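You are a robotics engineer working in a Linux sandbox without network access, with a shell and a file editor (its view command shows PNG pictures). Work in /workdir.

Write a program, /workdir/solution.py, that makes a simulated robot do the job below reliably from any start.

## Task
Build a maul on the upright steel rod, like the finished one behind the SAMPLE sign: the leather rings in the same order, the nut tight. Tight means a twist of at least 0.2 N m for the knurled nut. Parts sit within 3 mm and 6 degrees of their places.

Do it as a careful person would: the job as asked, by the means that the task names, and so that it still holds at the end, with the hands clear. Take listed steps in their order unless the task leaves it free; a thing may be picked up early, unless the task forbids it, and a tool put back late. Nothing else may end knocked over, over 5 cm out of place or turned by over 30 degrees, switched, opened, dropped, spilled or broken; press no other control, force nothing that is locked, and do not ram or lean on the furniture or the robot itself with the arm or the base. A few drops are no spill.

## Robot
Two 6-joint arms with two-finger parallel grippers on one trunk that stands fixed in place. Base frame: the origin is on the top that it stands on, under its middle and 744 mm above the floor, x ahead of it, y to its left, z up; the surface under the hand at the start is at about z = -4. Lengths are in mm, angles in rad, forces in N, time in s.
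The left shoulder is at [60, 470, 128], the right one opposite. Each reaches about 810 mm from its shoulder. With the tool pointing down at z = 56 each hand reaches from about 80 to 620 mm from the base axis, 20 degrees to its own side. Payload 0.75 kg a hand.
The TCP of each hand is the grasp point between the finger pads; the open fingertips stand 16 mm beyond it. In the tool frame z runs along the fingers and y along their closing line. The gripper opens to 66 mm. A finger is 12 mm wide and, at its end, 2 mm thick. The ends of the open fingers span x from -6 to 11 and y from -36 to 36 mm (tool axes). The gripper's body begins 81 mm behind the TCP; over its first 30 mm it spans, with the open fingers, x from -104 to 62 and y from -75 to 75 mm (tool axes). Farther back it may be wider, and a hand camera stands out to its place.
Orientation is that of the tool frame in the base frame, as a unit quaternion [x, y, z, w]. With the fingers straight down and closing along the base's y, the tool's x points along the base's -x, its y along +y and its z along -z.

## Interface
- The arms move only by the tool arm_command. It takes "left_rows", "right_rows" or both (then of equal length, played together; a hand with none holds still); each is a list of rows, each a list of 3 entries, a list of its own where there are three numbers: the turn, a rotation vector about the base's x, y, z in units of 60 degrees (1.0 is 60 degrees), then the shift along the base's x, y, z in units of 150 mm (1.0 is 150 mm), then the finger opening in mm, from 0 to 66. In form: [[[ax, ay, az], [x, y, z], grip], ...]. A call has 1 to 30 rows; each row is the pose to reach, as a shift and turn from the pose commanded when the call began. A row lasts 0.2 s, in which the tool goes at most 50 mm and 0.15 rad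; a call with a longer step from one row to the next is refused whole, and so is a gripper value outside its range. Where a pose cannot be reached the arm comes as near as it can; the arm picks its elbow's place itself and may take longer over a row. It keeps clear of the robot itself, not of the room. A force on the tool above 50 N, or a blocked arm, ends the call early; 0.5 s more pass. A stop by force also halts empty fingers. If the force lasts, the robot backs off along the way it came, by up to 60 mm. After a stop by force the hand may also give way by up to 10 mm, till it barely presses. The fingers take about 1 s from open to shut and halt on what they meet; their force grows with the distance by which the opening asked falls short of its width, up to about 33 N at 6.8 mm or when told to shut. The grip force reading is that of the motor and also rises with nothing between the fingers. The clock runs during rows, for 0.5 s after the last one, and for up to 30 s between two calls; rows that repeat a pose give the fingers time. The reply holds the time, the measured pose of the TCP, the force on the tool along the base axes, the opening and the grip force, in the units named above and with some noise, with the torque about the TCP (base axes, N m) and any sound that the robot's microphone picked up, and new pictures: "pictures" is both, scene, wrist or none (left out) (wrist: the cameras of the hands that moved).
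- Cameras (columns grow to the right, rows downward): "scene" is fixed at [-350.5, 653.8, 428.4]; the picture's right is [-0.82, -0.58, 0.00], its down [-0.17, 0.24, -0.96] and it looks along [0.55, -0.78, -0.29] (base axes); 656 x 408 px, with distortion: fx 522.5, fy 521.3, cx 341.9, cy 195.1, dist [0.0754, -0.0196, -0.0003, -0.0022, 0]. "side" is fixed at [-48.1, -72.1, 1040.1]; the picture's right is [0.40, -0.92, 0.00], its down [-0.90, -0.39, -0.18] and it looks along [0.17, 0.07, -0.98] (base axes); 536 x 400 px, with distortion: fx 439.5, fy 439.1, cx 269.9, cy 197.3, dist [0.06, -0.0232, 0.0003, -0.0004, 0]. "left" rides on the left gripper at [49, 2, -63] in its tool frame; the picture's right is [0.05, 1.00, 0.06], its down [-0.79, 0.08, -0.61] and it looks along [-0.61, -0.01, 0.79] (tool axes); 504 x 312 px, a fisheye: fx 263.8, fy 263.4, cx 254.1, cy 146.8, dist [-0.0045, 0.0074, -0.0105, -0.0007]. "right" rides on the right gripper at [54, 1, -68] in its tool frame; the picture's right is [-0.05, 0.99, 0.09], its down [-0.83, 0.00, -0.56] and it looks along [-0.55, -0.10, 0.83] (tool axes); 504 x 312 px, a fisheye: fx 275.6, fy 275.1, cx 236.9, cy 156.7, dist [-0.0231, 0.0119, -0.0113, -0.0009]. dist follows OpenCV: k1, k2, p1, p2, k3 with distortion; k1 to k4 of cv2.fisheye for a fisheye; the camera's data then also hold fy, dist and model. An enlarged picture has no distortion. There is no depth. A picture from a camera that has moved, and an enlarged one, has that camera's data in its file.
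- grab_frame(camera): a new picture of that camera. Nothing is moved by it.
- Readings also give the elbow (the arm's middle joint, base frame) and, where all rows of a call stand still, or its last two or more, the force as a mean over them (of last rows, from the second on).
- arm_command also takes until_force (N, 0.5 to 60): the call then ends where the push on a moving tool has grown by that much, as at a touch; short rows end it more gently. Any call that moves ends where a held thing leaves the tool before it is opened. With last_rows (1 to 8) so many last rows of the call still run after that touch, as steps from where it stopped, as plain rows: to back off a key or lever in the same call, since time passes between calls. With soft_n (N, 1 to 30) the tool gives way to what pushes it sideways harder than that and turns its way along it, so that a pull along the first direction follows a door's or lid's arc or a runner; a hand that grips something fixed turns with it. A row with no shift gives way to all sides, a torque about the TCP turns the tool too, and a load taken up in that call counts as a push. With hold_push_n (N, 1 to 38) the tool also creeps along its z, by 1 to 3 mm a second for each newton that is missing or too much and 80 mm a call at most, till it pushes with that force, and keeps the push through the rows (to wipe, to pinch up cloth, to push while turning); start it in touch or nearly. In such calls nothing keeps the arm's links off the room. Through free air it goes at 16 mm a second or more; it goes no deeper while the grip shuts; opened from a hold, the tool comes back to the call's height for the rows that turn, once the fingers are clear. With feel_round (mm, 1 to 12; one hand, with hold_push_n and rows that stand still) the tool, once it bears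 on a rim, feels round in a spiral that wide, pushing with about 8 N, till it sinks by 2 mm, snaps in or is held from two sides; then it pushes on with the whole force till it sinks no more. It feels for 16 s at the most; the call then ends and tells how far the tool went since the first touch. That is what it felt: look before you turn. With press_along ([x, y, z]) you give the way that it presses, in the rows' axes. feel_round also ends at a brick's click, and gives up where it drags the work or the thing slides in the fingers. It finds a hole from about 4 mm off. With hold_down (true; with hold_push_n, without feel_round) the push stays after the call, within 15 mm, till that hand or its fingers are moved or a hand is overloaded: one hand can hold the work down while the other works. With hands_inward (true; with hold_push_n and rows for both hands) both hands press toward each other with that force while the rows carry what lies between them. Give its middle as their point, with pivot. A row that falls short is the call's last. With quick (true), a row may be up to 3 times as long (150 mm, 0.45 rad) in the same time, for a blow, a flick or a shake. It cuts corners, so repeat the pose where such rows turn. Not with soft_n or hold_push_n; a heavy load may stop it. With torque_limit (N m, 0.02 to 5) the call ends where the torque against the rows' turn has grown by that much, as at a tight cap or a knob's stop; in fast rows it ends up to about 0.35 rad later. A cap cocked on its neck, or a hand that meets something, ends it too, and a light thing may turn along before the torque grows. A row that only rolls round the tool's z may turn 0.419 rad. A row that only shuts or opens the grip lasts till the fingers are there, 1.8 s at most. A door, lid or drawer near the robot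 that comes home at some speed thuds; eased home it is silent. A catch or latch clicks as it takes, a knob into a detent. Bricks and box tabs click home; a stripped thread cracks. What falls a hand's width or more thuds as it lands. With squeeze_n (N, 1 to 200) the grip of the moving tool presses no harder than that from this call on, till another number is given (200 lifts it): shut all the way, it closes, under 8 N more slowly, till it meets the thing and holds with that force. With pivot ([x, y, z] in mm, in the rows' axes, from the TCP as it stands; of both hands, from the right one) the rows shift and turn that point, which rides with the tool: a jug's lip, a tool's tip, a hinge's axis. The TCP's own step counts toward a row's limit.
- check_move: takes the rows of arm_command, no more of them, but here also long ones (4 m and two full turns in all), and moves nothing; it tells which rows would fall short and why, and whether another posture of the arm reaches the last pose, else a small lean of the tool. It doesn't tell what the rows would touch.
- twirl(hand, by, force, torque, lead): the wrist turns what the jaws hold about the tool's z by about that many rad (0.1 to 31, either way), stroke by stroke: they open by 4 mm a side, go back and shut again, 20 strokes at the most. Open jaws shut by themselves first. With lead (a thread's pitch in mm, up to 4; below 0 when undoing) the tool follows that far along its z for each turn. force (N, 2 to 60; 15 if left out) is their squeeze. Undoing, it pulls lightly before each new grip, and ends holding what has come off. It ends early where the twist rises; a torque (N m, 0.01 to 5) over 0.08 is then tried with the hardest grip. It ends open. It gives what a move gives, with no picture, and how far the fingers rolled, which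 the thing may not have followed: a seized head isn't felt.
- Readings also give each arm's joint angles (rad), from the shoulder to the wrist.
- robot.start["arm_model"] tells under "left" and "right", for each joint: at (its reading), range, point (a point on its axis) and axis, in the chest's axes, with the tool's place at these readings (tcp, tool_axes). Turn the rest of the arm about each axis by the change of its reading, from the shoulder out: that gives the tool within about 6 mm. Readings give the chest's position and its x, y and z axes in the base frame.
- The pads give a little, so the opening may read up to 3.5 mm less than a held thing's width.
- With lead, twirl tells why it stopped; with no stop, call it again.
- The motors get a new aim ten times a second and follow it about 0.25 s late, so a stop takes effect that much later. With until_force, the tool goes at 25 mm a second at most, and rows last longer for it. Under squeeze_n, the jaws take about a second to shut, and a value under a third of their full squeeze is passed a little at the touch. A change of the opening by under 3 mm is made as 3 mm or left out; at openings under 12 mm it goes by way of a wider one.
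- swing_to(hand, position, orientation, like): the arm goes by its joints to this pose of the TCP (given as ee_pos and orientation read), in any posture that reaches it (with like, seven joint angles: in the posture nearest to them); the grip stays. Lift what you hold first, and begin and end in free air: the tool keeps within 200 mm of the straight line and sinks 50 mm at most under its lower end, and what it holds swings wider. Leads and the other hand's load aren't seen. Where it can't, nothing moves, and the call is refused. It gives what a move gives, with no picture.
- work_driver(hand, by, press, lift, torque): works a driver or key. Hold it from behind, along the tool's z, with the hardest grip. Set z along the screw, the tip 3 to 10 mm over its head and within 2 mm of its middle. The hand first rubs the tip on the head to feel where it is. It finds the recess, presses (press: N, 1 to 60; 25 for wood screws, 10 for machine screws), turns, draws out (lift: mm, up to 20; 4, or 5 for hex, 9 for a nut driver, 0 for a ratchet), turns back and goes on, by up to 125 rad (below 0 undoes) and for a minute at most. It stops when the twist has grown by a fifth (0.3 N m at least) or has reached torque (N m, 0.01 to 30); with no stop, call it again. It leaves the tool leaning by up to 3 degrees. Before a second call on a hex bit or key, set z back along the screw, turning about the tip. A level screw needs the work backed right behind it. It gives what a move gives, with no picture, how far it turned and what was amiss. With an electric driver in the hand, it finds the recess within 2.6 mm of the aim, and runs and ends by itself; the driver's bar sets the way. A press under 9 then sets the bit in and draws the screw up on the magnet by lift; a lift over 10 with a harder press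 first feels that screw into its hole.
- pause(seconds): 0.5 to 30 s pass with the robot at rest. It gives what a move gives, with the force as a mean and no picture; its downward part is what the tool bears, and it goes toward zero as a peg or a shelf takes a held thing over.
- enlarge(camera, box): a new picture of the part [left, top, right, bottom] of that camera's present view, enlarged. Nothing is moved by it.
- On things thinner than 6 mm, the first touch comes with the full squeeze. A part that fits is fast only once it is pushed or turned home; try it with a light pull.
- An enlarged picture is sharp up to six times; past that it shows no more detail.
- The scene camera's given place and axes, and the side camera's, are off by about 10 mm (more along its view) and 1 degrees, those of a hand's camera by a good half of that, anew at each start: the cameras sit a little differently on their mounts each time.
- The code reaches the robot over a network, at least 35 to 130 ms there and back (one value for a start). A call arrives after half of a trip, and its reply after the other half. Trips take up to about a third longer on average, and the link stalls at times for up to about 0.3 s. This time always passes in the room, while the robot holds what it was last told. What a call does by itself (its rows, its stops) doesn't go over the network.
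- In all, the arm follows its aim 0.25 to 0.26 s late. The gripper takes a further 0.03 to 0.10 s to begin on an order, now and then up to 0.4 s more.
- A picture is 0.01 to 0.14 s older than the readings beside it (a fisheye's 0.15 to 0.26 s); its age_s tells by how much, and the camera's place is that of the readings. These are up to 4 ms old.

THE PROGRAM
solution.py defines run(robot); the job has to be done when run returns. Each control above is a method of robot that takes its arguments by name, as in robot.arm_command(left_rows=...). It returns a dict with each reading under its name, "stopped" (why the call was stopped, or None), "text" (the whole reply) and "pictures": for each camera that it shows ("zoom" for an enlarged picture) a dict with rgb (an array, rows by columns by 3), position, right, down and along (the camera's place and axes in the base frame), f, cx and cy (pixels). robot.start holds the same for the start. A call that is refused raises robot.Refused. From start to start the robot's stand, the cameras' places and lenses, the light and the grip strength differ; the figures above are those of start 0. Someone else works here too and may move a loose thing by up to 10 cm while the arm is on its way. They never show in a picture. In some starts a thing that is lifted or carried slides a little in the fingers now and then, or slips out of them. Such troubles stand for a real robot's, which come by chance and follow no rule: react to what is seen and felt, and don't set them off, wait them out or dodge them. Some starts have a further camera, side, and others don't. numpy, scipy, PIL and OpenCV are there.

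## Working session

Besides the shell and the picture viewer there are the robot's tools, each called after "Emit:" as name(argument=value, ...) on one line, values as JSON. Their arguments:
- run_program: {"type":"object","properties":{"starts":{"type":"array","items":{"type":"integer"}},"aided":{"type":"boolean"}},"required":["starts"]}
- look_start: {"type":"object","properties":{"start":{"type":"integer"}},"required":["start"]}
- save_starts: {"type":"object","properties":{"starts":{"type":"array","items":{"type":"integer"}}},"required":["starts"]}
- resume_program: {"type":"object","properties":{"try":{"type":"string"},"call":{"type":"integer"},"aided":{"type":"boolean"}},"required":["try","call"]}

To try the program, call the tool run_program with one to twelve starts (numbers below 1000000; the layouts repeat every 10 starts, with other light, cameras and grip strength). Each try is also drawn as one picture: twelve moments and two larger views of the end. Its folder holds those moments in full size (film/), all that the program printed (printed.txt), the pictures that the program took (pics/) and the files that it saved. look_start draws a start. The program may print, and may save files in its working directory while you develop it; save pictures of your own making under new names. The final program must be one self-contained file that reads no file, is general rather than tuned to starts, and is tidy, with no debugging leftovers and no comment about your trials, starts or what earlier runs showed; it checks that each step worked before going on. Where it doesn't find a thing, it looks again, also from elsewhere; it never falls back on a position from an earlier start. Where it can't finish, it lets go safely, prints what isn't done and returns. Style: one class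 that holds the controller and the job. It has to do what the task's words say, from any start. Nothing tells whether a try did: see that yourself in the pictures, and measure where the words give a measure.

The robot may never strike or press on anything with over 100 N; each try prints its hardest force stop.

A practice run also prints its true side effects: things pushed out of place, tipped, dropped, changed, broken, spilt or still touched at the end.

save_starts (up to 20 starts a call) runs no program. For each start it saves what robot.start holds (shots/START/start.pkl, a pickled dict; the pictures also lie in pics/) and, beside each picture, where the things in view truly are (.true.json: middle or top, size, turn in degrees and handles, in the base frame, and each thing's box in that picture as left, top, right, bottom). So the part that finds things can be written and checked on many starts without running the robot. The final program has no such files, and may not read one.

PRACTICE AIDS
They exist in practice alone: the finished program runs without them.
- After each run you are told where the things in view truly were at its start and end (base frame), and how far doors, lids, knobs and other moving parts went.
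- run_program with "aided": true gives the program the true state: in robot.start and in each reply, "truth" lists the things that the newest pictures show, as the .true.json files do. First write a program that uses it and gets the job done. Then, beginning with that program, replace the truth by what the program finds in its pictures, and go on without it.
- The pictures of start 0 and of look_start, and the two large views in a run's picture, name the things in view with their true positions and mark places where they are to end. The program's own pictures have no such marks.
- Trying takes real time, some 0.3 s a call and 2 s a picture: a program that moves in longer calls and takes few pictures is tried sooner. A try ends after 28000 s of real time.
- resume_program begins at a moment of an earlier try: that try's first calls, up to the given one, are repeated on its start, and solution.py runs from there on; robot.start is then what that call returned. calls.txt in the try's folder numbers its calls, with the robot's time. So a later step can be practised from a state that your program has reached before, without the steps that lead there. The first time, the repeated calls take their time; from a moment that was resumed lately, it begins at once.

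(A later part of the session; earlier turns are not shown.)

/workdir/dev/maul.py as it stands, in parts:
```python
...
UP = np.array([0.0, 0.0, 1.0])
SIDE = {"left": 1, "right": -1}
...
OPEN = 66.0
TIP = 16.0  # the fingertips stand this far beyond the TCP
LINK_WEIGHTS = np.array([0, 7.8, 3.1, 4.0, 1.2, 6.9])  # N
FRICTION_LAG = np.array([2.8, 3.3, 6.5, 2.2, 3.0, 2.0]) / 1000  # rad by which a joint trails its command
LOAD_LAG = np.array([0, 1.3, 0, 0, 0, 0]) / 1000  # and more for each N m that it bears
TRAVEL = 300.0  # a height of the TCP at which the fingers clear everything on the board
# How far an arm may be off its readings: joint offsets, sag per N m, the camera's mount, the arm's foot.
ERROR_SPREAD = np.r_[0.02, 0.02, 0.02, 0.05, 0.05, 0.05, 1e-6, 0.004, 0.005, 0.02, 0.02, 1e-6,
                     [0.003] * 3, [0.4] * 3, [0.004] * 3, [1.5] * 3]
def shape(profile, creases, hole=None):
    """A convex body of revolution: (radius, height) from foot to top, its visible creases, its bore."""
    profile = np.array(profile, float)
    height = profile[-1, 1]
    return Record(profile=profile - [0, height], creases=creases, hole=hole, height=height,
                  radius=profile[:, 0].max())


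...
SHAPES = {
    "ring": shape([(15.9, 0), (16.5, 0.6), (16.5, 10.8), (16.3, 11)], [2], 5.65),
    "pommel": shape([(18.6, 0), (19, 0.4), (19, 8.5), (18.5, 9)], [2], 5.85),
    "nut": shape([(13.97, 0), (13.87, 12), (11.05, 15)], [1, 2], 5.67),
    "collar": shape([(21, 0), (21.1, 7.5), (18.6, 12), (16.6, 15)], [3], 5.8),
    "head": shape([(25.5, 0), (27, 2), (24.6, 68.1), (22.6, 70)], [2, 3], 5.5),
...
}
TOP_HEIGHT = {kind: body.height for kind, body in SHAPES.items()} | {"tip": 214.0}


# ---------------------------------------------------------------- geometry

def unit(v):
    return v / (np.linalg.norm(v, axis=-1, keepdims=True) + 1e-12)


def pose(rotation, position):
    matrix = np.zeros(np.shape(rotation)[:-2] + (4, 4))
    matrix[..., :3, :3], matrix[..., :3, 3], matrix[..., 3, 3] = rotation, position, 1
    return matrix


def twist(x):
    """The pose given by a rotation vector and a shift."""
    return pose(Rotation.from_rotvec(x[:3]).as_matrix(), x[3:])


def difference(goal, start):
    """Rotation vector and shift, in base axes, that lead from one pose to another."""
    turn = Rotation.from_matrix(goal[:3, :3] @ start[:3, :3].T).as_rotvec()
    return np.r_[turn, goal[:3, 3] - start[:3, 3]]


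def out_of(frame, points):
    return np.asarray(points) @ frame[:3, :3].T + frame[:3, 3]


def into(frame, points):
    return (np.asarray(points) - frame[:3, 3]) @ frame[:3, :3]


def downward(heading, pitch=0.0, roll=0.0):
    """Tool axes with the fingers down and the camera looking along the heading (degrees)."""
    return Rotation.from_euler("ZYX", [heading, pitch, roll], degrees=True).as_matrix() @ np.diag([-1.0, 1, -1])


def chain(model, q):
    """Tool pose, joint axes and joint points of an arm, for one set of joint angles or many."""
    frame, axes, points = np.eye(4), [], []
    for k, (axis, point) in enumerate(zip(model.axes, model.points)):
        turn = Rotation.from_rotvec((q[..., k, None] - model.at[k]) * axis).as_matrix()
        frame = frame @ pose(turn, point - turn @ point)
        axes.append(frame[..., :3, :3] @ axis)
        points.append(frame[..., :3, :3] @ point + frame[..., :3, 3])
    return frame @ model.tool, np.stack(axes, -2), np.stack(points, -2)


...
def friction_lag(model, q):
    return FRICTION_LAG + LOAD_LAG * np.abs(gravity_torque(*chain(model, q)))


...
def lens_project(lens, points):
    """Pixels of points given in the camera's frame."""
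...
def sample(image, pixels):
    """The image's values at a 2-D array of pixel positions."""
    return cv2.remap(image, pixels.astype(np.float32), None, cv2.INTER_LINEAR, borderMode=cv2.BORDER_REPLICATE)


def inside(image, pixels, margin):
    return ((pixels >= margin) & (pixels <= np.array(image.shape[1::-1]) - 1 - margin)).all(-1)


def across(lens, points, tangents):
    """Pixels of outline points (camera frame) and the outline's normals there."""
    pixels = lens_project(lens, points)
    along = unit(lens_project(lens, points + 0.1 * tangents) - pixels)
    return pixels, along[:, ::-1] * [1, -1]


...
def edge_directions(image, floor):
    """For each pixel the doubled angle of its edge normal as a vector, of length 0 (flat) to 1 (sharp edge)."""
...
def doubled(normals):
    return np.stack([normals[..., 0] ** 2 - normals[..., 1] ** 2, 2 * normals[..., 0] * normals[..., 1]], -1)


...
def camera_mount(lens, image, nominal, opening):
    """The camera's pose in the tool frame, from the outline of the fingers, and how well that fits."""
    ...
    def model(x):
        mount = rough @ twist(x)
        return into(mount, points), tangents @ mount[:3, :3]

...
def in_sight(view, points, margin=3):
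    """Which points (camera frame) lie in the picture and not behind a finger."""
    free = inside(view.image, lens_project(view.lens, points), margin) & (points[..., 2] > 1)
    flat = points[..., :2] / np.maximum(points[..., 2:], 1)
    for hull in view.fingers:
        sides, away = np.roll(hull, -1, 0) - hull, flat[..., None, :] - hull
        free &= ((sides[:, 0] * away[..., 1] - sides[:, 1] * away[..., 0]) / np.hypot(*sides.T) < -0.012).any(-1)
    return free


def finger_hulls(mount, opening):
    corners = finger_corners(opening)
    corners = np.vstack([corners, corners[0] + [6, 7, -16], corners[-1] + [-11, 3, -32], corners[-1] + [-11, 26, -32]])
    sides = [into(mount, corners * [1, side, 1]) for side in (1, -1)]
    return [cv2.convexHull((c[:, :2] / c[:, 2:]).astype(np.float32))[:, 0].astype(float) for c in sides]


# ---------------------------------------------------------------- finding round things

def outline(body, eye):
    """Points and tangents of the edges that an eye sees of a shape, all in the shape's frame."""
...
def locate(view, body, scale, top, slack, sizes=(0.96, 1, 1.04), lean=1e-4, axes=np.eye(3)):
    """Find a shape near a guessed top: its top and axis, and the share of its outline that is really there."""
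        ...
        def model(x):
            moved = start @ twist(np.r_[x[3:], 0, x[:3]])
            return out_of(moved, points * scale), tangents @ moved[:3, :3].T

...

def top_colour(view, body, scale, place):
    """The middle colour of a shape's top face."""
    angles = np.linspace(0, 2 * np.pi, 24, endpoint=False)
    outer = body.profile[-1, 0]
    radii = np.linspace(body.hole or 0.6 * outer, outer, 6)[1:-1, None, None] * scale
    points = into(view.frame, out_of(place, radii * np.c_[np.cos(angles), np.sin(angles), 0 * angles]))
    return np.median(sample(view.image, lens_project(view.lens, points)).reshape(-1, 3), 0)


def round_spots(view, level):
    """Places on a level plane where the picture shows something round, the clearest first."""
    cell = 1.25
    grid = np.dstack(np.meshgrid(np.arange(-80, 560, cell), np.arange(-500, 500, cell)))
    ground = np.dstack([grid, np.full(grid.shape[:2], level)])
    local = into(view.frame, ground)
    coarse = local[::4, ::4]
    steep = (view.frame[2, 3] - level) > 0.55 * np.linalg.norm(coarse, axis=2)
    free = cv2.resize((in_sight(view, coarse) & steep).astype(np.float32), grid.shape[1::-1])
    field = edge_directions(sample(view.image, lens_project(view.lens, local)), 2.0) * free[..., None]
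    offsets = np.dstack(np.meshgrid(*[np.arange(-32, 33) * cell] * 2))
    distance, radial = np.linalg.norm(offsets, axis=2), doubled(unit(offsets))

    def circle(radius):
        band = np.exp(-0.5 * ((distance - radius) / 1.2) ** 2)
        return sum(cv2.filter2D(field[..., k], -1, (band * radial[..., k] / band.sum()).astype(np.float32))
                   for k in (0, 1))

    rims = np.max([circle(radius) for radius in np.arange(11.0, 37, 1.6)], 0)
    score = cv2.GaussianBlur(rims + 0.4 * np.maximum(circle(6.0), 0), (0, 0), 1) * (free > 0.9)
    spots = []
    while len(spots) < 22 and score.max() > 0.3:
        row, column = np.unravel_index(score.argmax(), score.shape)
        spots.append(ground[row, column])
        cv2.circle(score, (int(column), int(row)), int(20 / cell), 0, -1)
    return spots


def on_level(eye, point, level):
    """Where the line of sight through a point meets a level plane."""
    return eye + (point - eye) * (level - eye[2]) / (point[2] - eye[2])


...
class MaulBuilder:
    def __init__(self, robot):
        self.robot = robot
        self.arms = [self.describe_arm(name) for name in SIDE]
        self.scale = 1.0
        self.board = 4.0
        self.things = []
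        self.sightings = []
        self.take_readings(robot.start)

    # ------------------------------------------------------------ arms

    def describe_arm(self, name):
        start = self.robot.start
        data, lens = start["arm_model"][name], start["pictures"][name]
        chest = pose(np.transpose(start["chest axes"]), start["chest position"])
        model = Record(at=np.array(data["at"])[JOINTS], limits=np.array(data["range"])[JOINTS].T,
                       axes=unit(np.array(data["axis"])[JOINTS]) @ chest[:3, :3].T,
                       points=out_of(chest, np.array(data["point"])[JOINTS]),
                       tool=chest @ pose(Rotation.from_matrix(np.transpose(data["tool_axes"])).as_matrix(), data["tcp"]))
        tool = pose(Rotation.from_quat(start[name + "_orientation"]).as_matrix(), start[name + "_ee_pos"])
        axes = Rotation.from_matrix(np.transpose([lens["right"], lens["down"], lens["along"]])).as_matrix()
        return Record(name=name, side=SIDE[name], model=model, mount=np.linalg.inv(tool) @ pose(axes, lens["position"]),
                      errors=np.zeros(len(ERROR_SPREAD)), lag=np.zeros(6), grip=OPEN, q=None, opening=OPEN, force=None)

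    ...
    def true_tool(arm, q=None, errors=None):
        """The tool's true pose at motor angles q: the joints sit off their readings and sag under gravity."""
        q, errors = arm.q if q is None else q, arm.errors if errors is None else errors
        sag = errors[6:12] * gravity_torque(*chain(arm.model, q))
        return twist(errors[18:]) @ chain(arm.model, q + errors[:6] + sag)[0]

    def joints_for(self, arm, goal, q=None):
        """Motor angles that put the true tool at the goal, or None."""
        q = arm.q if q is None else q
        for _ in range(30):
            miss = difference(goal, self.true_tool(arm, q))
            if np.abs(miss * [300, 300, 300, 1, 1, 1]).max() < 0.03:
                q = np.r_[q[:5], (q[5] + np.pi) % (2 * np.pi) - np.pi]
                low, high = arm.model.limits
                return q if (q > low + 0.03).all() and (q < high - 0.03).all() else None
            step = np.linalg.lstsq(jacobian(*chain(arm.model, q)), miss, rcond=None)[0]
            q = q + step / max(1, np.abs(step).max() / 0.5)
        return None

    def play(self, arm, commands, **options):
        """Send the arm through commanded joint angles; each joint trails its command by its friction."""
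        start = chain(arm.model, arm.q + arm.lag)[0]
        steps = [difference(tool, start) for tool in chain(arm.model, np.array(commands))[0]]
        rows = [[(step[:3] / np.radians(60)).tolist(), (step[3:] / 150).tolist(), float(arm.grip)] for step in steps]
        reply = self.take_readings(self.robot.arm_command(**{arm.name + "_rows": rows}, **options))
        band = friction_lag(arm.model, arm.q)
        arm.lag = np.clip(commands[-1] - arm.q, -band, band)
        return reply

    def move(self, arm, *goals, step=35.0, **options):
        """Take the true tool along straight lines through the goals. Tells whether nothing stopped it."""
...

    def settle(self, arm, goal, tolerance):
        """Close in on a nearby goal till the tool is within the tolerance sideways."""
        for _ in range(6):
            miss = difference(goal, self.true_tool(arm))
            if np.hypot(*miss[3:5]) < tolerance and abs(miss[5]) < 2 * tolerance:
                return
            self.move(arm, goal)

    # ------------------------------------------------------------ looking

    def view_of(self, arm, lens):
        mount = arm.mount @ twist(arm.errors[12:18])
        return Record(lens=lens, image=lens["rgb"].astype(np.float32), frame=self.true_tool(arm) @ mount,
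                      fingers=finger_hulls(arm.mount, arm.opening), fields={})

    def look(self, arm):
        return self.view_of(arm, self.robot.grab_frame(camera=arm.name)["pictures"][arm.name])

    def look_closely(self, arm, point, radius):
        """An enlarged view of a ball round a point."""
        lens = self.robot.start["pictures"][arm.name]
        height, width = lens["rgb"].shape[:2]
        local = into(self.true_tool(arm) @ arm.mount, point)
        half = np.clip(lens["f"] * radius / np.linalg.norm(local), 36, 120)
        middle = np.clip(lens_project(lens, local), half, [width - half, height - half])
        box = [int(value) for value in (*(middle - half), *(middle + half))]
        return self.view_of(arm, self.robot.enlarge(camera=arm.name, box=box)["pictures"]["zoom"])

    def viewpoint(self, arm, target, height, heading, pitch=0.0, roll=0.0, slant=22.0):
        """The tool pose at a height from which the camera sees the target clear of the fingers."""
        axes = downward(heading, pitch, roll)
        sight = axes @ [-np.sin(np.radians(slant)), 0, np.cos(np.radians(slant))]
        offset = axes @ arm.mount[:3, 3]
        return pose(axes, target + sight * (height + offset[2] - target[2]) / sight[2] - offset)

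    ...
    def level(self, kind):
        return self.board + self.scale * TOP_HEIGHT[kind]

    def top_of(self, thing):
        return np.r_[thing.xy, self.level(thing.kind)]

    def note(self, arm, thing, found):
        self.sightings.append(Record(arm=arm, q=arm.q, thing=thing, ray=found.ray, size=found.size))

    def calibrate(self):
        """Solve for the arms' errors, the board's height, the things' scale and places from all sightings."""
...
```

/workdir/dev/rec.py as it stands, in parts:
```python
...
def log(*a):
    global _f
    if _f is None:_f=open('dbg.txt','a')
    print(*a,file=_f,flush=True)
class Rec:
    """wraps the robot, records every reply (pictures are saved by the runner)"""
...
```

View /tmp/m.png

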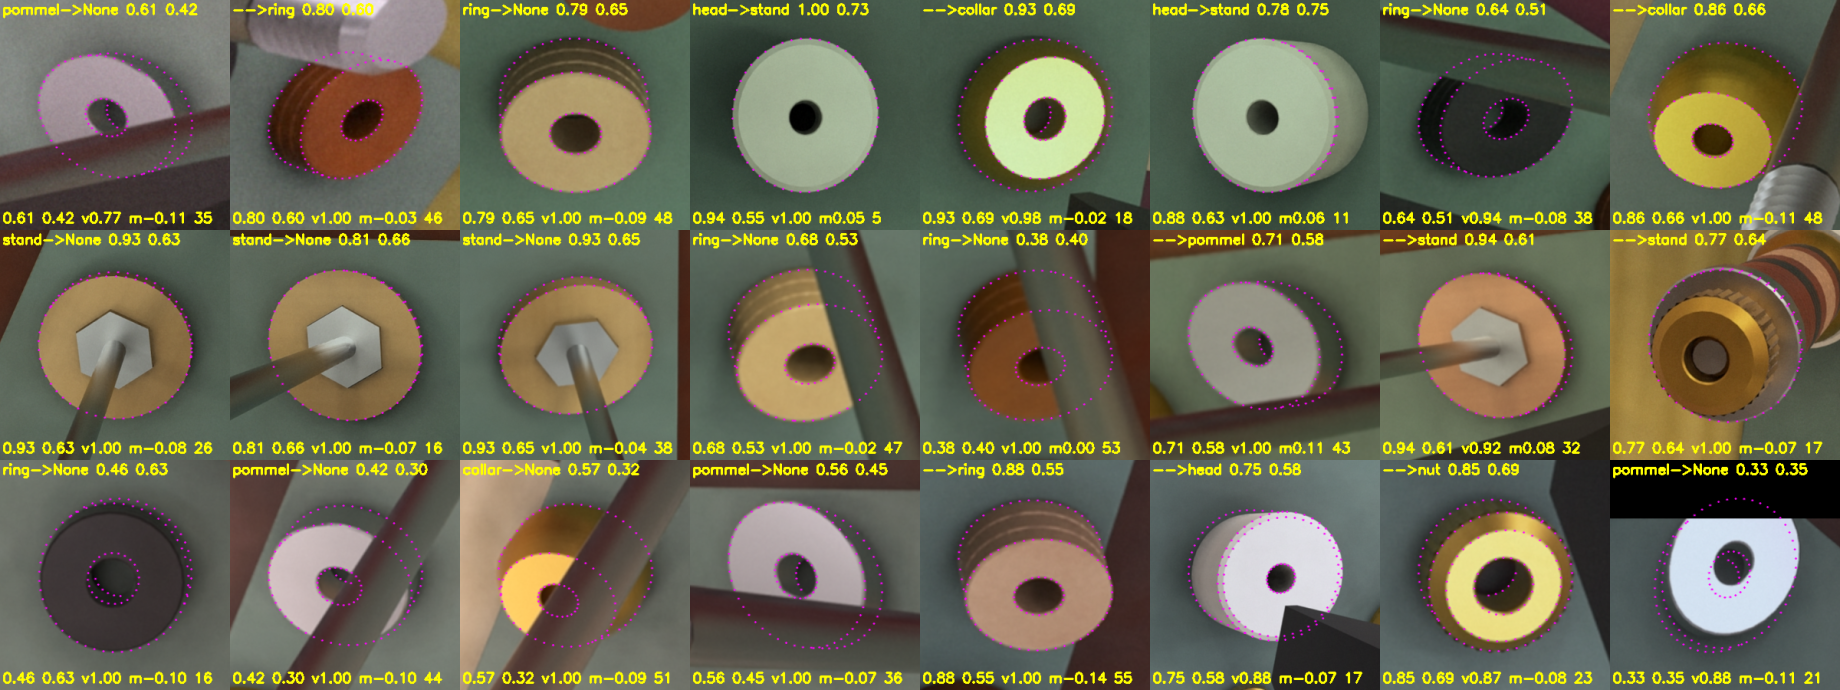

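```bash
cd /workdir && python3 - <<'EOF'
s=open('dev/maul.py').read()
def rep(a,b):
    global s
    assert s.count(a)==1,(s.count(a),a)
    s=s.replace(a,b)
rep('''TOP_HEIGHT = {kind: body.height for kind, body in SHAPES.items()} | {"tip": 214.0}
''','''TOP_HEIGHT = {kind: body.height for kind, body in SHAPES.items()} | {"tip": 214.0}
MAUL = ["head", "collar"] + ["ring"] * 9 + ["pommel", "nut"]
SEATS = 9.0 + np.cumsum([SHAPES[kind].height for kind in MAUL])  # each part's top, over the board
''')
rep('return pixels, along[:, ::-1] * [1, -1]','return pixels, along[..., ::-1] * [1, -1]')
rep('''    free = inside(view.image, lens_project(view.lens, points), margin) & (points[..., 2] > 1)
''','''    free = points[..., 2] > 1
    for lens in (view.lens, view.whole):
        free &= inside(lens["rgb"], lens_project(lens, points), margin)
''')
rep('''        return Record(lens=lens, image=lens["rgb"].astype(np.float32), frame=self.true_tool(arm) @ mount,
                      fingers=finger_hulls(arm.mount, arm.opening), fields={})''','''        return Record(lens=lens, whole=arm.lens, image=lens["rgb"].astype(np.float32), q=arm.q,
                      frame=self.camera(arm), fingers=finger_hulls(arm.mount, arm.opening), fields={})''')
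rep('''    def view_of(self, arm, lens):
        mount = arm.mount @ twist(arm.errors[12:18])
''','''    def camera(self, arm, q=None):
        return self.true_tool(arm, q) @ arm.mount @ twist(arm.errors[12:18])

    def view_of(self, arm, lens):
''')
rep('''        lens = self.robot.start["pictures"][arm.name]
        height, width = lens["rgb"].shape[:2]
        local = into(self.true_tool(arm) @ arm.mount, point)
        half = np.clip(lens["f"] * radius / np.linalg.norm(local), 36, 120)
        middle = np.clip(lens_project(lens, local), half, [width - half, height - half])''','''        height, width = arm.lens["rgb"].shape[:2]
        local = into(self.camera(arm), point)
        half = np.clip(arm.lens["f"] * radius / np.linalg.norm(local), 36, 130)
        middle = np.clip(lens_project(arm.lens, local), half, [width - half, height - half])''')
rep('''        return Record(name=name, side=SIDE[name], model=model, mount=np.linalg.inv(tool) @ pose(axes, lens["position"]),
                      errors=np.zeros(len(ERROR_SPREAD)), lag=np.zeros(6), grip=OPEN, q=None, opening=OPEN, force=None)''','''        return Record(name=name, side=SIDE[name], model=model, lens=lens, errors=np.zeros(len(ERROR_SPREAD)),
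                      mount=np.linalg.inv(tool) @ pose(axes, lens["position"]), lag=np.zeros(6), grip=OPEN, hold=None)''')
i=s.index('def top_colour');j=s.index('def round_spots')
s=s[:i]+'''def tone(view, points):
    """Redness, yellowness and brightness that the picture shows at a 2-D array of points."""
    colours = sample(view.image, lens_project(view.lens, into(view.frame, points)))
    colour = np.log(np.median(colours.reshape(-1, 3), 0) + 3)
    return np.r_[-np.diff(colour), colour.mean()]


def face_tone(view, place, inner, outer):
    """The tone of a top face between two radii."""
    angles = np.linspace(0, 2 * np.pi, 24, endpoint=False)
    radii = np.linspace(inner, outer, 6)[1:-1, None, None]
    return tone(view, out_of(place, radii * np.c_[np.cos(angles), np.sin(angles), 0 * angles]))


def side_tone(view, body, scale, top):
    """The tone of an upright shape's side."""
    facing = np.arctan2(*(view.frame[:3, 3] - top)[1::-1]) + np.linspace(-1, 1, 21)
    rim = top + scale * body.radius * np.c_[np.cos(facing), np.sin(facing), 0 * facing]
    return tone(view, rim - np.linspace(0.3, 0.75, 7)[:, None, None] * scale * body.height * UP)


def material_fits(kind, face, middle):
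    """Whether the tones of a top face and of its middle go with a kind of thing."""
    red, yellow, bright = face
    if kind == "stand":
        return red + yellow > max(0.3, middle[:2].sum() + 0.25)
    if kind == "ring":
        return red > 0.42 or yellow - red < 0.3 and (red + yellow > 0.33 or bright < 4.5)
    if kind in ("nut", "collar"):
        return yellow - red > 0.22 and red < 0.42
    return red + yellow < 0.35 and bright > 4.4


def stack_edges(view, feet, scale):
    """For each foot point, how much of a finished maul's two flanks the picture shows above it."""
    heights = np.arange(14.0, SEATS[-3], 8)
    radii = np.interp(heights, [SEATS[0] - 68, SEATS[0], SEATS[1]], [27, 24.6, 16.5])
    sideways = unit(np.cross(feet - view.frame[:3, 3], UP))[:, None]
    flanks = np.hstack([sign * radii[:, None] * sideways + heights[:, None] * UP for sign in (1, -1)])
    local = into(view.frame, feet[:, None] + scale * flanks)
    pixels, normals = across(view.lens, local, UP @ view.frame[:3, :3])
    field = cv2.GaussianBlur(edge_directions(view.image, 2.0), (0, 0), 1.2)
    return ((sample(field, pixels) * doubled(normals)).sum(-1) * in_sight(view, local)).sum(1)


'''+s[j:]
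rep('''# ---------------------------------------------------------------- finding round things
''','''def block(x, y, z):
    """Points that fill a box."""
    return np.stack(np.meshgrid(*(np.linspace(a, b, int(abs(b - a) / 14) + 2) for a, b in (x, y, z))), -1).reshape(-1, 3)


HAND_POINTS = np.vstack([block((-20, 20), (-75, 75), (-72, -98)), block((-33, 33), (-75, 75), (-81, -98)),
                         block((44, 62), (-14, 14), (-62, -92)), block((-108, -33), (-21, 21), (-88, -130)),
                         block((-32, 32), (-32, 32), (-98, -230))])


def finger_points(opening):
    depths = np.array([0, 5, 10, 16, 24, 34, 46, 58, 72])
    return np.array([[PAD + sign * min(6 + 0.36 * depth, 31), side * (opening / 2 + 2 + min(0.44 * depth, 28)), TIP - depth]
                     for depth in depths for sign in (-1, 0, 1) for side in (1, -1)])


# ---------------------------------------------------------------- finding round things
''')
rep('''TIP = 16.0  # the fingertips stand this far beyond the TCP
''','''TIP = 16.0  # the fingertips stand this far beyond the TCP
PAD = 3.0  # and their middle this far along the tool's x
''')
rep('''def chain(model, q):''','''def upright(top, heading):
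    return pose(Rotation.from_euler("Z", heading, degrees=True).as_matrix(), top)


def shifted(frame, shift):
    return pose(frame[:3, :3], frame[:3, 3] + shift)


def raised(frame, height):
    return shifted(frame, max(0, height - frame[2, 3]) * UP)


def chain(model, q):''')
rep('''        self.sightings = []
''','''        self.sightings = []
        self.overviews = []
        self.stand = self.tip = self.sample = None
        self.ring_tones = []
        self.built = 0
''')
rep('''(q > low + 0.03).all() and (q < high - 0.03).all() else None''','''(q > low + 0.03).all() and (q < high - 0.03).all() and q[2] > 0.5 else None''')
i=s.index('    def settle(');j=s.index('    # ------------------------------------------------------------ looking')
s=s[:i]+'''    def go(self, arm, *goals, **options):
        """A move that nothing should stop."""
        if not self.move(arm, *goals, **options):
            raise RuntimeError(f"the {arm.name} hand was stopped: {self.stopped}")

    def settle(self, arm, goal, tolerance):
        """Close in on a nearby goal till the tool is within the tolerance."""
        for _ in range(6):
            miss = difference(goal, self.true_tool(arm))
            if np.hypot(*miss[3:5]) < tolerance and abs(miss[5]) < 1.2 * tolerance:
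                return
            self.go(arm, goal, step=12)

    def set_grip(self, arm, opening, **options):
        arm.grip = opening
        self.play(arm, [arm.q + arm.lag] * 3, **options)

    def safe_height(self, hold):
        """The height of the TCP at which the hand and its load pass over the rod and the sample."""
        return self.level("tip") + 22 + (TIP if hold is None else max(TIP, hold.hang))

    def travel(self, arm, goal):
        """Go to a goal over the top of everything."""
        here, height = self.true_tool(arm), self.safe_height(arm.hold)
        self.go(arm, *(raised(end, height) for end in (here, goal) if end[2, 3] < height - 3), goal)

    def park(self, arm):
        self.travel(arm, pose(downward(-85 * arm.side, 8), [190, 370 * arm.side, 310]))

    @staticmethod
    def bearing(arm, point):
        return np.degrees(np.arctan2(*(point[:2] - arm.model.points[0, :2])[::-1]))

'''+s[j:]
rep('''        band = friction_lag(arm.model, arm.q)
        arm.lag = np.clip(commands[-1] - arm.q, -band, band)
        return reply
''','''        band = friction_lag(arm.model, arm.q)
        arm.lag = np.clip(commands[-1] - arm.q, -band, band)
        self.stopped = reply["stopped"]
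        return reply
''')
s+='''
    def identify(self, arm, spot, doubt):
        """What stands at a round spot, by its outline and material; doubt is the share by which sizes may be off."""
        view, best = self.look_closely(arm, spot, 65), None
        eye = view.frame[:3, 3]
        for kind in ("stand", *set(MAUL)):
            body, top = SHAPES[kind], on_level(eye, spot, self.level(kind))
            found = locate(view, body, self.scale, top, 9, np.arange(1.04 - doubt, 0.97 + doubt, 0.04), doubt / 3)
            outer = self.scale * body.profile[-1, 0]
            found.kind, found.xy = kind, on_level(eye, found.top, self.level(kind))[:2]
            found.tone = face_tone(view, found.place, 0.55 * outer, outer)
            fits = material_fits(kind, found.tone, face_tone(view, found.place, 0.2 * outer, 0.45 * outer))
            found.merit = found.score + 0.5 * found.support + (0.25 if fits else -0.2 * (kind == "stand"))
            off_size = abs(np.log(np.linalg.norm(found.top - eye) / np.linalg.norm(top - eye)))
            if found.seen > 0.7 and off_size < doubt and found.merit > (best.merit if best else 1.15):
                best = found
        return best

    def scan(self, arm, doubt=0.04):
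        """Enter in the map what the hand's camera sees below it."""
        view, finds, blanks = self.look(arm), [], 0
        for spot in round_spots(view, self.level("ring")):
            found = self.identify(arm, spot, doubt)
            if found and all(np.linalg.norm(found.xy - other.xy) > 20 for other in finds):
                finds.append(found)
            elif (blanks := blanks + 1) > 6:
                break
        pairs = [(found, thing) for found in finds for thing in self.things if found.kind == thing.kind]
        gaps = np.reshape([thing.xy - found.xy for found, thing in pairs], (-1, 2))
        votes = np.array([0.3 + 1 / (1 + unlike(found.tone, thing.tones) / 0.04) for found, thing in pairs])
        shift = max([np.zeros(2), *gaps[np.hypot(*gaps.T) < 3000 * doubt ** 2]],
                    key=lambda trial: votes @ np.exp(-(np.hypot(*(gaps - trial).T) / 14) ** 2))
        for found in finds:
            known = [thing for (same, thing), gap in zip(pairs, gaps) if same is found and np.hypot(*gap - shift) < 22]
            thing = known[0] if known else Record(kind=found.kind, tones=[], merit=0)
            thing.xy, thing.merit = found.xy + shift, max(thing.merit, found.merit)
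            thing.tones.append(found.tone)
            self.things = [thing] + [other for other in self.things if other is not thing]
            found.thing = thing
        return view, finds

    def drop_doubles(self):
        """Where two things are mapped at one place, keep the clearer."""
        kept = []
        for thing in sorted(self.things, key=lambda thing: -thing.merit):
            if all(np.linalg.norm(thing.xy - other.xy) > 22 for other in kept):
                kept.append(thing)
        self.things = kept

    def overview_poses(self, arm, middle):
        for heading, pitch, roll in OVERVIEWS:
            goal = self.viewpoint(arm, np.r_[middle(), self.board], 300, heading * arm.side, pitch, roll * arm.side)
            if self.joints_for(arm, goal) is not None:
                yield goal

    def survey(self):
        """Map the board and calibrate each arm on the things that lie on its side."""
        for arm in self.arms:
            self.park(arm)
        mapped = []
        for arm in self.arms:
            self.fit_mount(arm)
            self.things = [self.stand] if self.stand else []
            first_guess = [210, 130 * arm.side]
            for goal in self.overview_poses(arm, lambda: np.mean([first_guess, *(t.xy for t in self.things)], 0)):
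                self.travel(arm, goal)
                view, finds = self.scan(arm, 0.16)
                self.overviews.append((arm, view))
                for found in finds:
                    self.note(arm, found.thing, found)
                if finds:
                    self.calibrate()
                    self.drop_doubles()
            self.stand = max((t for t in self.things if t.kind == "stand"), key=lambda t: len(t.tones), default=None)
            mapped += [thing for thing in self.things if len(thing.tones) > 1]
            self.find_tip(arm)
            self.park(arm)
        self.things = mapped
        self.drop_doubles()

    def fit_mount(self, arm):
        view = self.look(arm)
        mount, fit = camera_mount(arm.lens, (view.image + arm.lens["rgb"]) / 2, arm.mount, OPEN)
        if fit < 0.4:
            raise RuntimeError(f"the {arm.name} camera does not show the fingers")
        arm.mount = mount

    def sight(self, arm, kind, top, slack, **options):
        """Measure a thing near an expected top; None if it isn't there."""
        body = SHAPES[kind]
        view = self.look_closely(arm, top - self.scale * min(body.height / 2, 15) * UP,
                                 self.scale * np.hypot(body.radius, body.height / 2) + slack + 3)
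        found = locate(view, body, self.scale, top, slack, **options)
        found.view = view
        return found if found.support > 0.55 and found.seen > 0.4 else None

    def find_tip(self, arm):
        """Look at the rod's tip from several sides, in the postures in which the arm will work there."""
        if self.stand is None:
            raise RuntimeError("the rod's stand was not found")
        self.tip = self.tip or Record(kind="tip", xy=self.stand.xy)
        count = 0
        for above, turn, lean in TIP_VIEWS:
            top = self.top_of(self.tip)
            goal = self.viewpoint(arm, top, top[2] + above, self.bearing(arm, top) + turn, -lean, slant=18)
            if self.joints_for(arm, goal) is not None and (count or above > 40):
                self.go(arm, goal)
                found = self.sight(arm, "tip", top, 6 if count else 16, sizes=np.arange(0.88, 1.13, 0.04))
                if found:
                    count += 1
                    self.note(arm, self.tip, found)
                    self.calibrate()
        if count < 2:
            raise RuntimeError("the rod's tip was not found")

    def read_sample(self):
        """Find the finished maul and read the tones of its rings, lowest first."""
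        feet = np.r_[self.stand.xy, self.board] + np.mgrid[-120:320:4, -320:320:4, :1].reshape(3, -1).T
        feet = feet[np.min([np.linalg.norm(feet[:, :2] - thing.xy, axis=1) for thing in self.things], 0) > 35]
        edges = 0
        for arm, view in self.overviews:
            view.frame = self.camera(arm, view.q)
            edges = edges + stack_edges(view, feet, self.scale)
        arm = self.arms[0]
        for _ in range(3):
            foot, readings = feet[edges.argmax()], []
            edges[np.linalg.norm(feet - foot, axis=1) < 40] = 0
            top = foot + self.scale * SEATS[-1] * UP
            for turn in (0, -25, 25):
                handle = top - 70 * UP
                goal = self.viewpoint(arm, handle, self.safe_height(None) + 5, self.bearing(arm, top) + turn, -30)
                if self.joints_for(arm, goal) is None:
                    continue
                self.travel(arm, goal)
                if found := self.sight(arm, "nut", top, 14):
                    top, view = on_level(found.view.frame[:3, 3], found.top, top[2]), self.look_closely(arm, handle, 70)
                    readings.append([side_tone(view, SHAPES[kind], self.scale, top - self.scale * (SEATS[-1] - seat) * UP)
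                                     for kind, seat in zip(MAUL, SEATS) if kind == "ring"])
            if readings:
                self.sample = top[:2]
                return np.median(readings, 0)
        raise RuntimeError("the sample was not found")

    def search(self, kind, count, near):
        """Look round a place, then all over the board, till the map holds so many things of a kind."""
        def known():
            return [thing for thing in self.things if thing.kind == kind]

        for middle in (near, *(self.stand.xy + step for step in SEARCH_STEPS)):
            arm = self.arms[int(middle[1] < 0)]
            for goal in list(self.overview_poses(arm, lambda: middle))[:3]:
                if len(known()) >= count:
                    return known()
                self.take_turn(arm)
                self.travel(arm, goal)
                self.scan(arm)
                self.drop_doubles()
        if len(known()) < count:
            raise RuntimeError(f"a {kind} was not found")
        return known()

    def take_turn(self, arm):
        """Clear the board for one arm."""
        for other in self.arms:
            if other is not arm and other.side * self.true_tool(other)[1, 3] < 350:
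                self.park(other)

    def match_rings(self, tones, near):
        """The loose rings that go best with the tones, in their order."""
        rings = self.search("ring", len(tones), near)
        _, chosen = linear_sum_assignment([[unlike(wanted, ring.tones) for ring in rings] for wanted in tones])
        return [rings[k] for k in chosen]

    # ------------------------------------------------------------ planning

    def hold_for(self, kind, lean):
        """How a part sits in the fingers when the hand leans by so many degrees; the nut sits on the tool's axis."""
        body, axes = SHAPES[kind], downward(0, -lean).T
        height = self.scale * body.height
        depth = min(height - 2 - 5 * np.sin(np.radians(lean)), 18)
        contact = np.array([PAD if lean else 0.5, 0, TIP])
        width = 2 * self.scale * np.interp(-depth / self.scale, *body.profile.T[::-1])
        return Record(kind=kind, part=pose(axes, contact + depth * axes[:, 2]), height=height, depth=depth, width=width,
                      opening=min(OPEN, width + 12), hang=TIP + height - depth)

    @staticmethod
    def tool_for(hold, top, heading):
        """The tool pose at which the held part stands upright with its top at a point."""
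        return upright(top, heading) @ np.linalg.inv(hold.part)

    def clearance(self, arm, tool, q, opening, near):
        """The least distance from the hand and forearm to anything but what stands at the place of work."""
        posts = [[*thing.xy, self.scale * SHAPES[thing.kind].radius, self.level(thing.kind)] for thing in self.things]
        for xy, count in ((self.tip.xy, self.built), (self.sample, len(MAUL))):
            posts += [[*xy, self.scale * SHAPES[kind].radius, self.board + self.scale * seat]
                      for kind, seat in zip(MAUL[:count], SEATS)]
        posts += [[*self.tip.xy, 12, self.level("tip")], [*self.sample, 68, self.board + 26], *OWN_BODY]
        posts = np.array([post for post in posts if np.linalg.norm(post[:2] - near[:2]) > 15])
        elbow, wrist = chain(arm.model, q)[2][[2, 4]]
        forearm = np.linspace(wrist, elbow, 20)[:, None] + block((-25, 25), (-25, 25), (-30, -30))
        points = np.vstack([out_of(tool, np.vstack([HAND_POINTS, finger_points(opening)])), forearm.reshape(-1, 3)])
        aside = np.linalg.norm(points[:, None, :2] - posts[:, :2], axis=2) - posts[:, 2]
        return np.maximum(aside, points[:, 2:] - posts[:, 3]).min()

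    def stance(self, arm, hold, top):
        """The best heading for working at a place from above, with its merit; None if there is none."""
        options = []
        for turn in range(-75, 76, 15):
            heading = self.bearing(arm, top) + turn
            tool = self.tool_for(hold, top, heading)
            q = self.joints_for(arm, tool)
            if q is None or self.joints_for(arm, raised(tool, self.safe_height(hold) + 3), q) is None:
                continue
            room = self.clearance(arm, tool, q, hold.opening, top)
            if room > 1 and abs(q[4]) > 0.25:
                options.append(Record(heading=heading, merit=min(room, 14) - 0.07 * abs(turn)))
        return max(options, key=lambda option: option.merit, default=None)

    def lowest_top(self, hold):
        """How low the held part's top can go on the rod: to its seat, or till the hand nears the rod's tip."""
        points = into(hold.part, HAND_POINTS)
        headroom = points[np.hypot(*points[:, :2].T) < 15, 2].min(initial=200)
        return max(self.board + self.scale * SEATS[self.built] + 1.5, self.level("tip") + 6 - headroom)

    def plan(self, kind, source, target=None):
        """The best arm, hold and headings for taking a part from one place to another, or else onto the rod."""
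        options = []
        for arm in self.arms:
            for lean in (0,) if kind == "nut" and target is None else (30, 20, 36):
                hold = self.hold_for(kind, lean)
                end = np.r_[self.tip.xy, self.lowest_top(hold)] if target is None else np.r_[target, self.level(kind)]
                start = self.stance(arm, hold, np.r_[source, self.level(kind)])
                finish = start and self.stance(arm, hold, end)
                if finish:
                    hold.arm, hold.pick_heading, hold.heading = arm, start.heading, finish.heading
                    hold.merit = min(start.merit, finish.merit) + 0.02 * arm.side * source[1]
                    options.append(hold)
                    if start.merit > 6:
                        break
        return max(options, key=lambda option: option.merit, default=None)

    # ------------------------------------------------------------ handling

    def pick(self, thing, hold):
        """Take a part off the board, following it with the camera down to the last millimetres."""
        arm, top = hold.arm, self.top_of(thing)
        self.take_turn(arm)
        self.things = [other for other in self.things if other is not thing]
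        arm.grip = OPEN
        over = shifted(self.tool_for(hold, top, hold.pick_heading), (hold.depth + 14) * UP)
        self.travel(arm, over @ pose(np.eye(3), [12, 0, -25]))
        for slack, above in ((16, hold.depth + 6), (6, 0), (5, 0)):
            found = self.sight(arm, thing.kind, top, slack, sizes=np.arange(0.88, 1.13, 0.04))
            if found is None or abs(found.top[2] - self.level(thing.kind)) > 6:
                raise RuntimeError(f"the {thing.kind} is no longer where it was")
            moved, top = np.linalg.norm(found.top - top), found.top
            if slack == 5:
                break
            arm.grip = hold.opening
            self.settle(arm, shifted(self.tool_for(hold, top, hold.pick_heading), above * UP), 2 if above else 1.1)
        if moved > 3:
            raise RuntimeError(f"the {thing.kind} has moved")
        hold.part = np.linalg.inv(self.true_tool(arm)) @ upright(top, hold.pick_heading)
        hold.part[1, 3] = 0
        self.set_grip(arm, 0, squeeze_n=SQUEEZE)
        arm.hold = hold
        self.check_grip(arm)
        self.go(arm, shifted(self.true_tool(arm), 25 * UP), step=10)
        self.measure_hold(arm)

    def check_grip(self, arm):
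        if not -5 < arm.opening - arm.hold.width < 3:
            raise RuntimeError(f"the {arm.hold.kind} is not in the fingers")

    def measure_hold(self, arm):
        """See how the part sits in the fingers now."""
        self.check_grip(arm)
        hold, tool = arm.hold, self.true_tool(arm)
        expected = tool @ hold.part
        found = self.sight(arm, hold.kind, expected[:3, 3], 6, lean=0.05, axes=expected[:3, :3])
        if found is None:
            raise RuntimeError(f"the {hold.kind} has slipped in the fingers")
        hold.part = np.linalg.inv(tool) @ found.place

    def foot(self, arm):
        """Where the middle of the held part's underside is."""
        return out_of(self.true_tool(arm) @ arm.hold.part, [0, 0, -arm.hold.height])

    def guide(self, arm, foot, gain=1.0, **options):
        """Move the held part, upright, till its underside is at a point; gain tempers the sideways correction."""
        hold = arm.hold
        foot = foot + (1 - gain) * (self.foot(arm) - foot) * [1, 1, 0]
        self.go(arm, self.tool_for(hold, foot + hold.height * UP, hold.heading), **options)

    def aim(self, arm):
        """Bring the held part just over the rod's tip, and tell where that is."""
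        hold, tip = arm.hold, self.top_of(self.tip)
        self.travel(arm, self.tool_for(hold, tip + (22 + hold.height) * UP, hold.heading))
        self.measure_hold(arm)
        if hold.kind != "head":
            found = self.sight(arm, "tip", tip, 5)
            if found is None:
                raise RuntimeError("the rod's tip is out of sight")
            tip = found.top
        for gap in (12, 7, 4, 3.5, 3, 2.5, 2):
            self.guide(arm, tip + gap * UP, 1.0 if gap > 5 else 0.7, step=5)
            if gap < 5 and np.linalg.norm((self.foot(arm) - tip)[:2]) < 0.6:
                break
        return tip

    def thread(self, arm):
        """Thread the held part onto the rod, take it down as far as the hand can go and let go of it."""
        hold = arm.hold
        for _ in range(5):
            tip = self.aim(arm)
            self.guide(arm, tip - 8 * UP, 0.7, step=1.5)
            if self.foot(arm)[2] < tip[2] - 5:
                break
        else:
            raise RuntimeError(f"the {hold.kind} does not go onto the rod")
        bottom = self.lowest_top(hold) - hold.height
        for height in np.linspace(tip[2] - 8, bottom, int((tip[2] - bottom) / 20) + 2)[1:]:
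            self.guide(arm, np.r_[tip[:2], height], 0.7, step=5)
        self.let_go(arm)

    def let_go(self, arm):
        self.set_grip(arm, arm.hold.opening)
        arm.hold = None
'''
rep('''def material_fits(''','''def unlike(wanted, tones):
    """How far the tones in which a thing was seen are from a wanted one."""
    return (((wanted - np.median(tones, 0)) * [1, 0.4, 0.35]) ** 2).sum()


def material_fits(''')
rep('''TRAVEL = 300.0  # a height of the TCP at which the fingers clear everything on the board
''','''SQUEEZE = 20.0  # N
# Upright cylinders (x, y, radius, top) round the trunk and the arms' feet.
OWN_BODY = [[0, 0, 52, 95], [-20, 0, 35, 200], [60, 470, 75, 170], [60, -470, 75, 170]]
OVERVIEWS = [(-85, 12, 0), (-20, 15, 0), (-160, 15, 0), (-100, 0, 20), (-60, 0, -20), (-80, -15, 0)]  # heading, pitch, roll
TIP_VIEWS = [(55, 0, 30), (45, -50, 15), (45, 50, 15), (28, 35, 30), (28, -35, 30), (28, 0, 30)]  # above, turn, lean
SEARCH_STEPS = np.array([(60, 120), (20, -130), (170, 40), (170, -120), (80, 280), (20, -280)])
''')
open('dev/maul.py','w').write(s)
EOF
cat > dev/dbg.py <<'EOF'
"""logging subclass"""
import sys; sys.path.insert(0,'/workdir/dev')
import maul
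from maul import *
from rec import *
import traceback,os
cv2.setNumThreads(1)
def draw(v,body,scale,place,crop=1.5):
    fr=np.linalg.inv(v.frame)@place;P,_=outline(body,into(fr,np.zeros(3))/scale);L=out_of(fr,P*scale);px=lens_project(v.lens,L);ok=in_sight(v,L)
    q=px[ok] if ok.sum()>10 else px
    c=(q.max(0)+q.min(0))/2;h=(q.max(0)-q.min(0)).max()/2*crop;k=150/h
    im=cv2.warpAffine(np.clip(v.image[...,::-1],0,255).astype(np.uint8),np.array([[k,0,150-k*c[0]],[0,k,150-k*c[1]]]),(300,300))
    for u in (px[ok]-c)*k+150: cv2.circle(im,tuple((u*8).round().astype(int)),6,(255,0,255),-1,cv2.LINE_AA,3)
    return im
_loc=maul.locate;LAST=[None]
def loc(view,body,scale,*a,**k):
    f=_loc(view,body,scale,*a,**k);LAST[0]=(view,body,scale,f);return f
maul.locate=loc
class Dbg(MaulBuilder):
    def __init__(s,robot): super().__init__(robot if isinstance(robot,Replay) else Rec(robot));os.makedirs('ov',exist_ok=True)
    def L(s,*a): log('[%d %.0f]'%(s.robot.n,s.robot.t),*a)
    def take_readings(s,r):
        if r.get('stopped'): s.L('STOPPED',r['stopped'])
        ex=[l for l in r['text'].split('\n') if l and not l.startswith(('time','left_','right_','chest','left joints allow','right joints allow'))]
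        if ex and s.robot.n:s.L('TEXT',' | '.join(ex)[:400])
        return super().take_readings(r)
    def scan(s,arm,*a,**k):
        r=super().scan(arm,*a,**k);s.L('scan',arm.name,' '.join('%s%.2f'%(f.kind[0],f.merit) for f in r[1]),'things',len(s.things));return r
    def survey(s):
        super().survey();s.L('board %.1f scale %.4f'%(s.board,s.scale),'tip',s.tip.xy,' '.join('%s(%.0f,%.0f)x%d'%(t.kind,*t.xy,len(t.tones)) for t in s.things))
        for a in s.arms:
            e=[(np.linalg.norm(np.cross(unit(x.ray),into(s.camera(a,x.q),s.top_of(x.thing)))),x.thing.kind=='tip',np.linalg.norm(x.ray)*s.scale-np.linalg.norm(into(s.camera(a,x.q),s.top_of(x.thing)))) for x in s.sightings if x.arm is a];e=np.array(e)
            s.L(a.name,'err',np.degrees(a.errors[:6]),'lat med/max',np.median(e[:,0]).round(2),e[:,0].max().round(2),'tip lat',e[e[:,1]>0,0],'range',e[e[:,1]>0,2])
    def read_sample(s):
        r=super().read_sample();s.L('sample',s.sample,*r);return r
    def sight(s,arm,kind,top,slack,**k):
        r=super().sight(arm,kind,top,slack,**k);v,b,sc,f=LAST[0];who=traceback.extract_stack()[-2].name
        s.L(' sight',who,kind,'OK' if r else 'NONE','d',f.top-top,'sup %.2f seen %.2f score %.2f tilt %.1f'%(f.support,f.seen,f.score,np.degrees(np.arccos(min(1,f.axis[2])))))
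        im=draw(v,b,sc,f.place);cv2.imwrite('ov/%04d_%s_%s.png'%(s.robot.n,who,kind),im);return r
    def plan(s,*a,**k):
        t=time.time();h=super().plan(*a,**k);s.L('plan',*a,h and (h.arm.name,round(h.pick_heading),round(h.heading),'lean %.0f merit %.1f'%(np.degrees(np.arccos(-h.part[2,2])),h.merit)),'%.1fs'%(time.time()-t));return h
    def settle(s,arm,goal,tol):
        n=s.robot.n;super().settle(arm,goal,tol);s.L(' settle',s.robot.n-n,difference(s.true_tool(arm),goal)[3:],'F',arm.force)
    def measure_hold(s,arm,*a):
        p=arm.hold.part;r=super().measure_hold(arm,*a);d=difference(arm.hold.part,p);s.L(' hold',arm.hold.part[:3,3],'change deg',np.degrees(d[:3]),'mm',d[3:],'open',arm.opening,'w %.1f'%arm.hold.width);return r
    def guide(s,arm,foot,*a,**k):
        r=super().guide(arm,foot,*a,**k);s.L('  guide z %.1f'%(foot[2]-s.level('tip')),'err',s.foot(arm)-foot,'F',arm.force);return r
    def truth(s,near=40):
        r=s.robot.grab_frame(camera='scene')
        for t in r.get('truth',[]):
            if 'centre' in t and np.hypot(*(t['centre'][:2]-s.tip.xy))<near:s.L('  TRUE',t['name'],t['centre'],t.get('foot_top_z'),t.get('tilt'))
EOF
cat > solution.py <<'EOF'
import sys; sys.path.insert(0,'/workdir/dev')
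from dbg import *
def run(robot):
    b=Dbg(robot)
    try:
        b.survey();tones=b.read_sample();rings=b.match_rings(tones,b.stand.xy);b.L([r.xy.round() for r in rings])
        for kind in MAUL[:4]:
            th=rings.pop(0) if kind=='ring' else b.search(kind,1,b.stand.xy)[0]
            h=b.plan(kind,th.xy);b.pick(th,h);b.thread(h.arm);b.built+=1;b.truth()
    except Exception: log(traceback.format_exc())
EOF
```

```text
(no output)
```

Emit:
run_program(starts=[0], aided=true)

```text
start 0: the program ran to its end; ended at 280 s after 342 calls; force stops 0; side effects: the hand isn't clear of maul ring6; picture: runs/010_start0/film.png
truly, at the start (base frame, mm): maul head middle [141.0, -193.0, 42.0], turned 124.0 degrees; brass collar middle [56.0, -152.0, 13.0], turned -1.0 degrees; black leather ring middle [208.0, 119.0, 11.0], turned -89.0 degrees; tan leather ring middle [281.0, 106.0, 11.0], turned 172.0 degrees; undyed leather ring middle [307.0, 233.0, 11.0], turned -13.0 degrees; undyed leather ring middle [154.0, 214.0, 11.0], turned 173.0 degrees; tan leather ring middle [226.0, 258.0, 11.0], turned 93.0 degrees; black leather ring middle [140.0, 129.0, 11.0], turned -125.0 degrees; tan leather ring middle [174.0, 271.0, 11.0], turned 37.0 degrees; tan leather ring middle [230.0, 171.0, 11.0], turned 113.0 degrees; black leather ring middle [296.0, 172.0, 11.0], turned -70.0 degrees; steel pommel middle [82.0, -81.0, 10.0], turned -57.0 degrees; knurled nut middle [142.0, -120.0, 13.0], turned 61.0 degrees; finished maul middle [274.0, -76.0, 120.0], turned -105.0 degrees; maul rod middle [134.0, 27.0, 118.0], turned -105.0 degrees; maul job board middle [206.0, 7.0, 12.0], turned -105.0 degrees
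truly, at the end (base frame, mm): maul head middle [134.0, 27.0, 51.0], turned 132.0 degrees; brass collar middle [135.0, 27.0, 95.0], turned 22.0 degrees; black leather ring middle [208.0, 119.0, 11.0], turned -89.0 degrees; tan leather ring middle [281.0, 106.0, 11.0], turned 172.0 degrees; undyed leather ring middle [307.0, 233.0, 11.0], turned -13.0 degrees; undyed leather ring middle [154.0, 214.0, 11.0], turned 173.0 degrees; tan leather ring middle [225.0, 258.0, 11.0], turned 93.0 degrees; black leather ring middle [135.0, 27.0, 109.0], turned -113.0 degrees; tan leather ring middle [135.0, 26.0, 121.0], turned 2.0 degrees; tan leather ring middle [230.0, 171.0, 11.0], turned 113.0 degrees; black leather ring middle [296.0, 172.0, 11.0], turned -70.0 degrees; steel pommel middle [82.0, -81.0, 10.0], turned -57.0 degrees; knurled nut middle [142.0, -120.0, 13.0], turned 61.0 degrees; maul rod middle [134.0, 27.0, 118.0], turned -104.0 degrees; maul job board middle [206.0, 7.0, 12.0], turned -105.0 degrees; finished maul middle [274.0, -76.0, 120.0], turned -105.0 degrees
```

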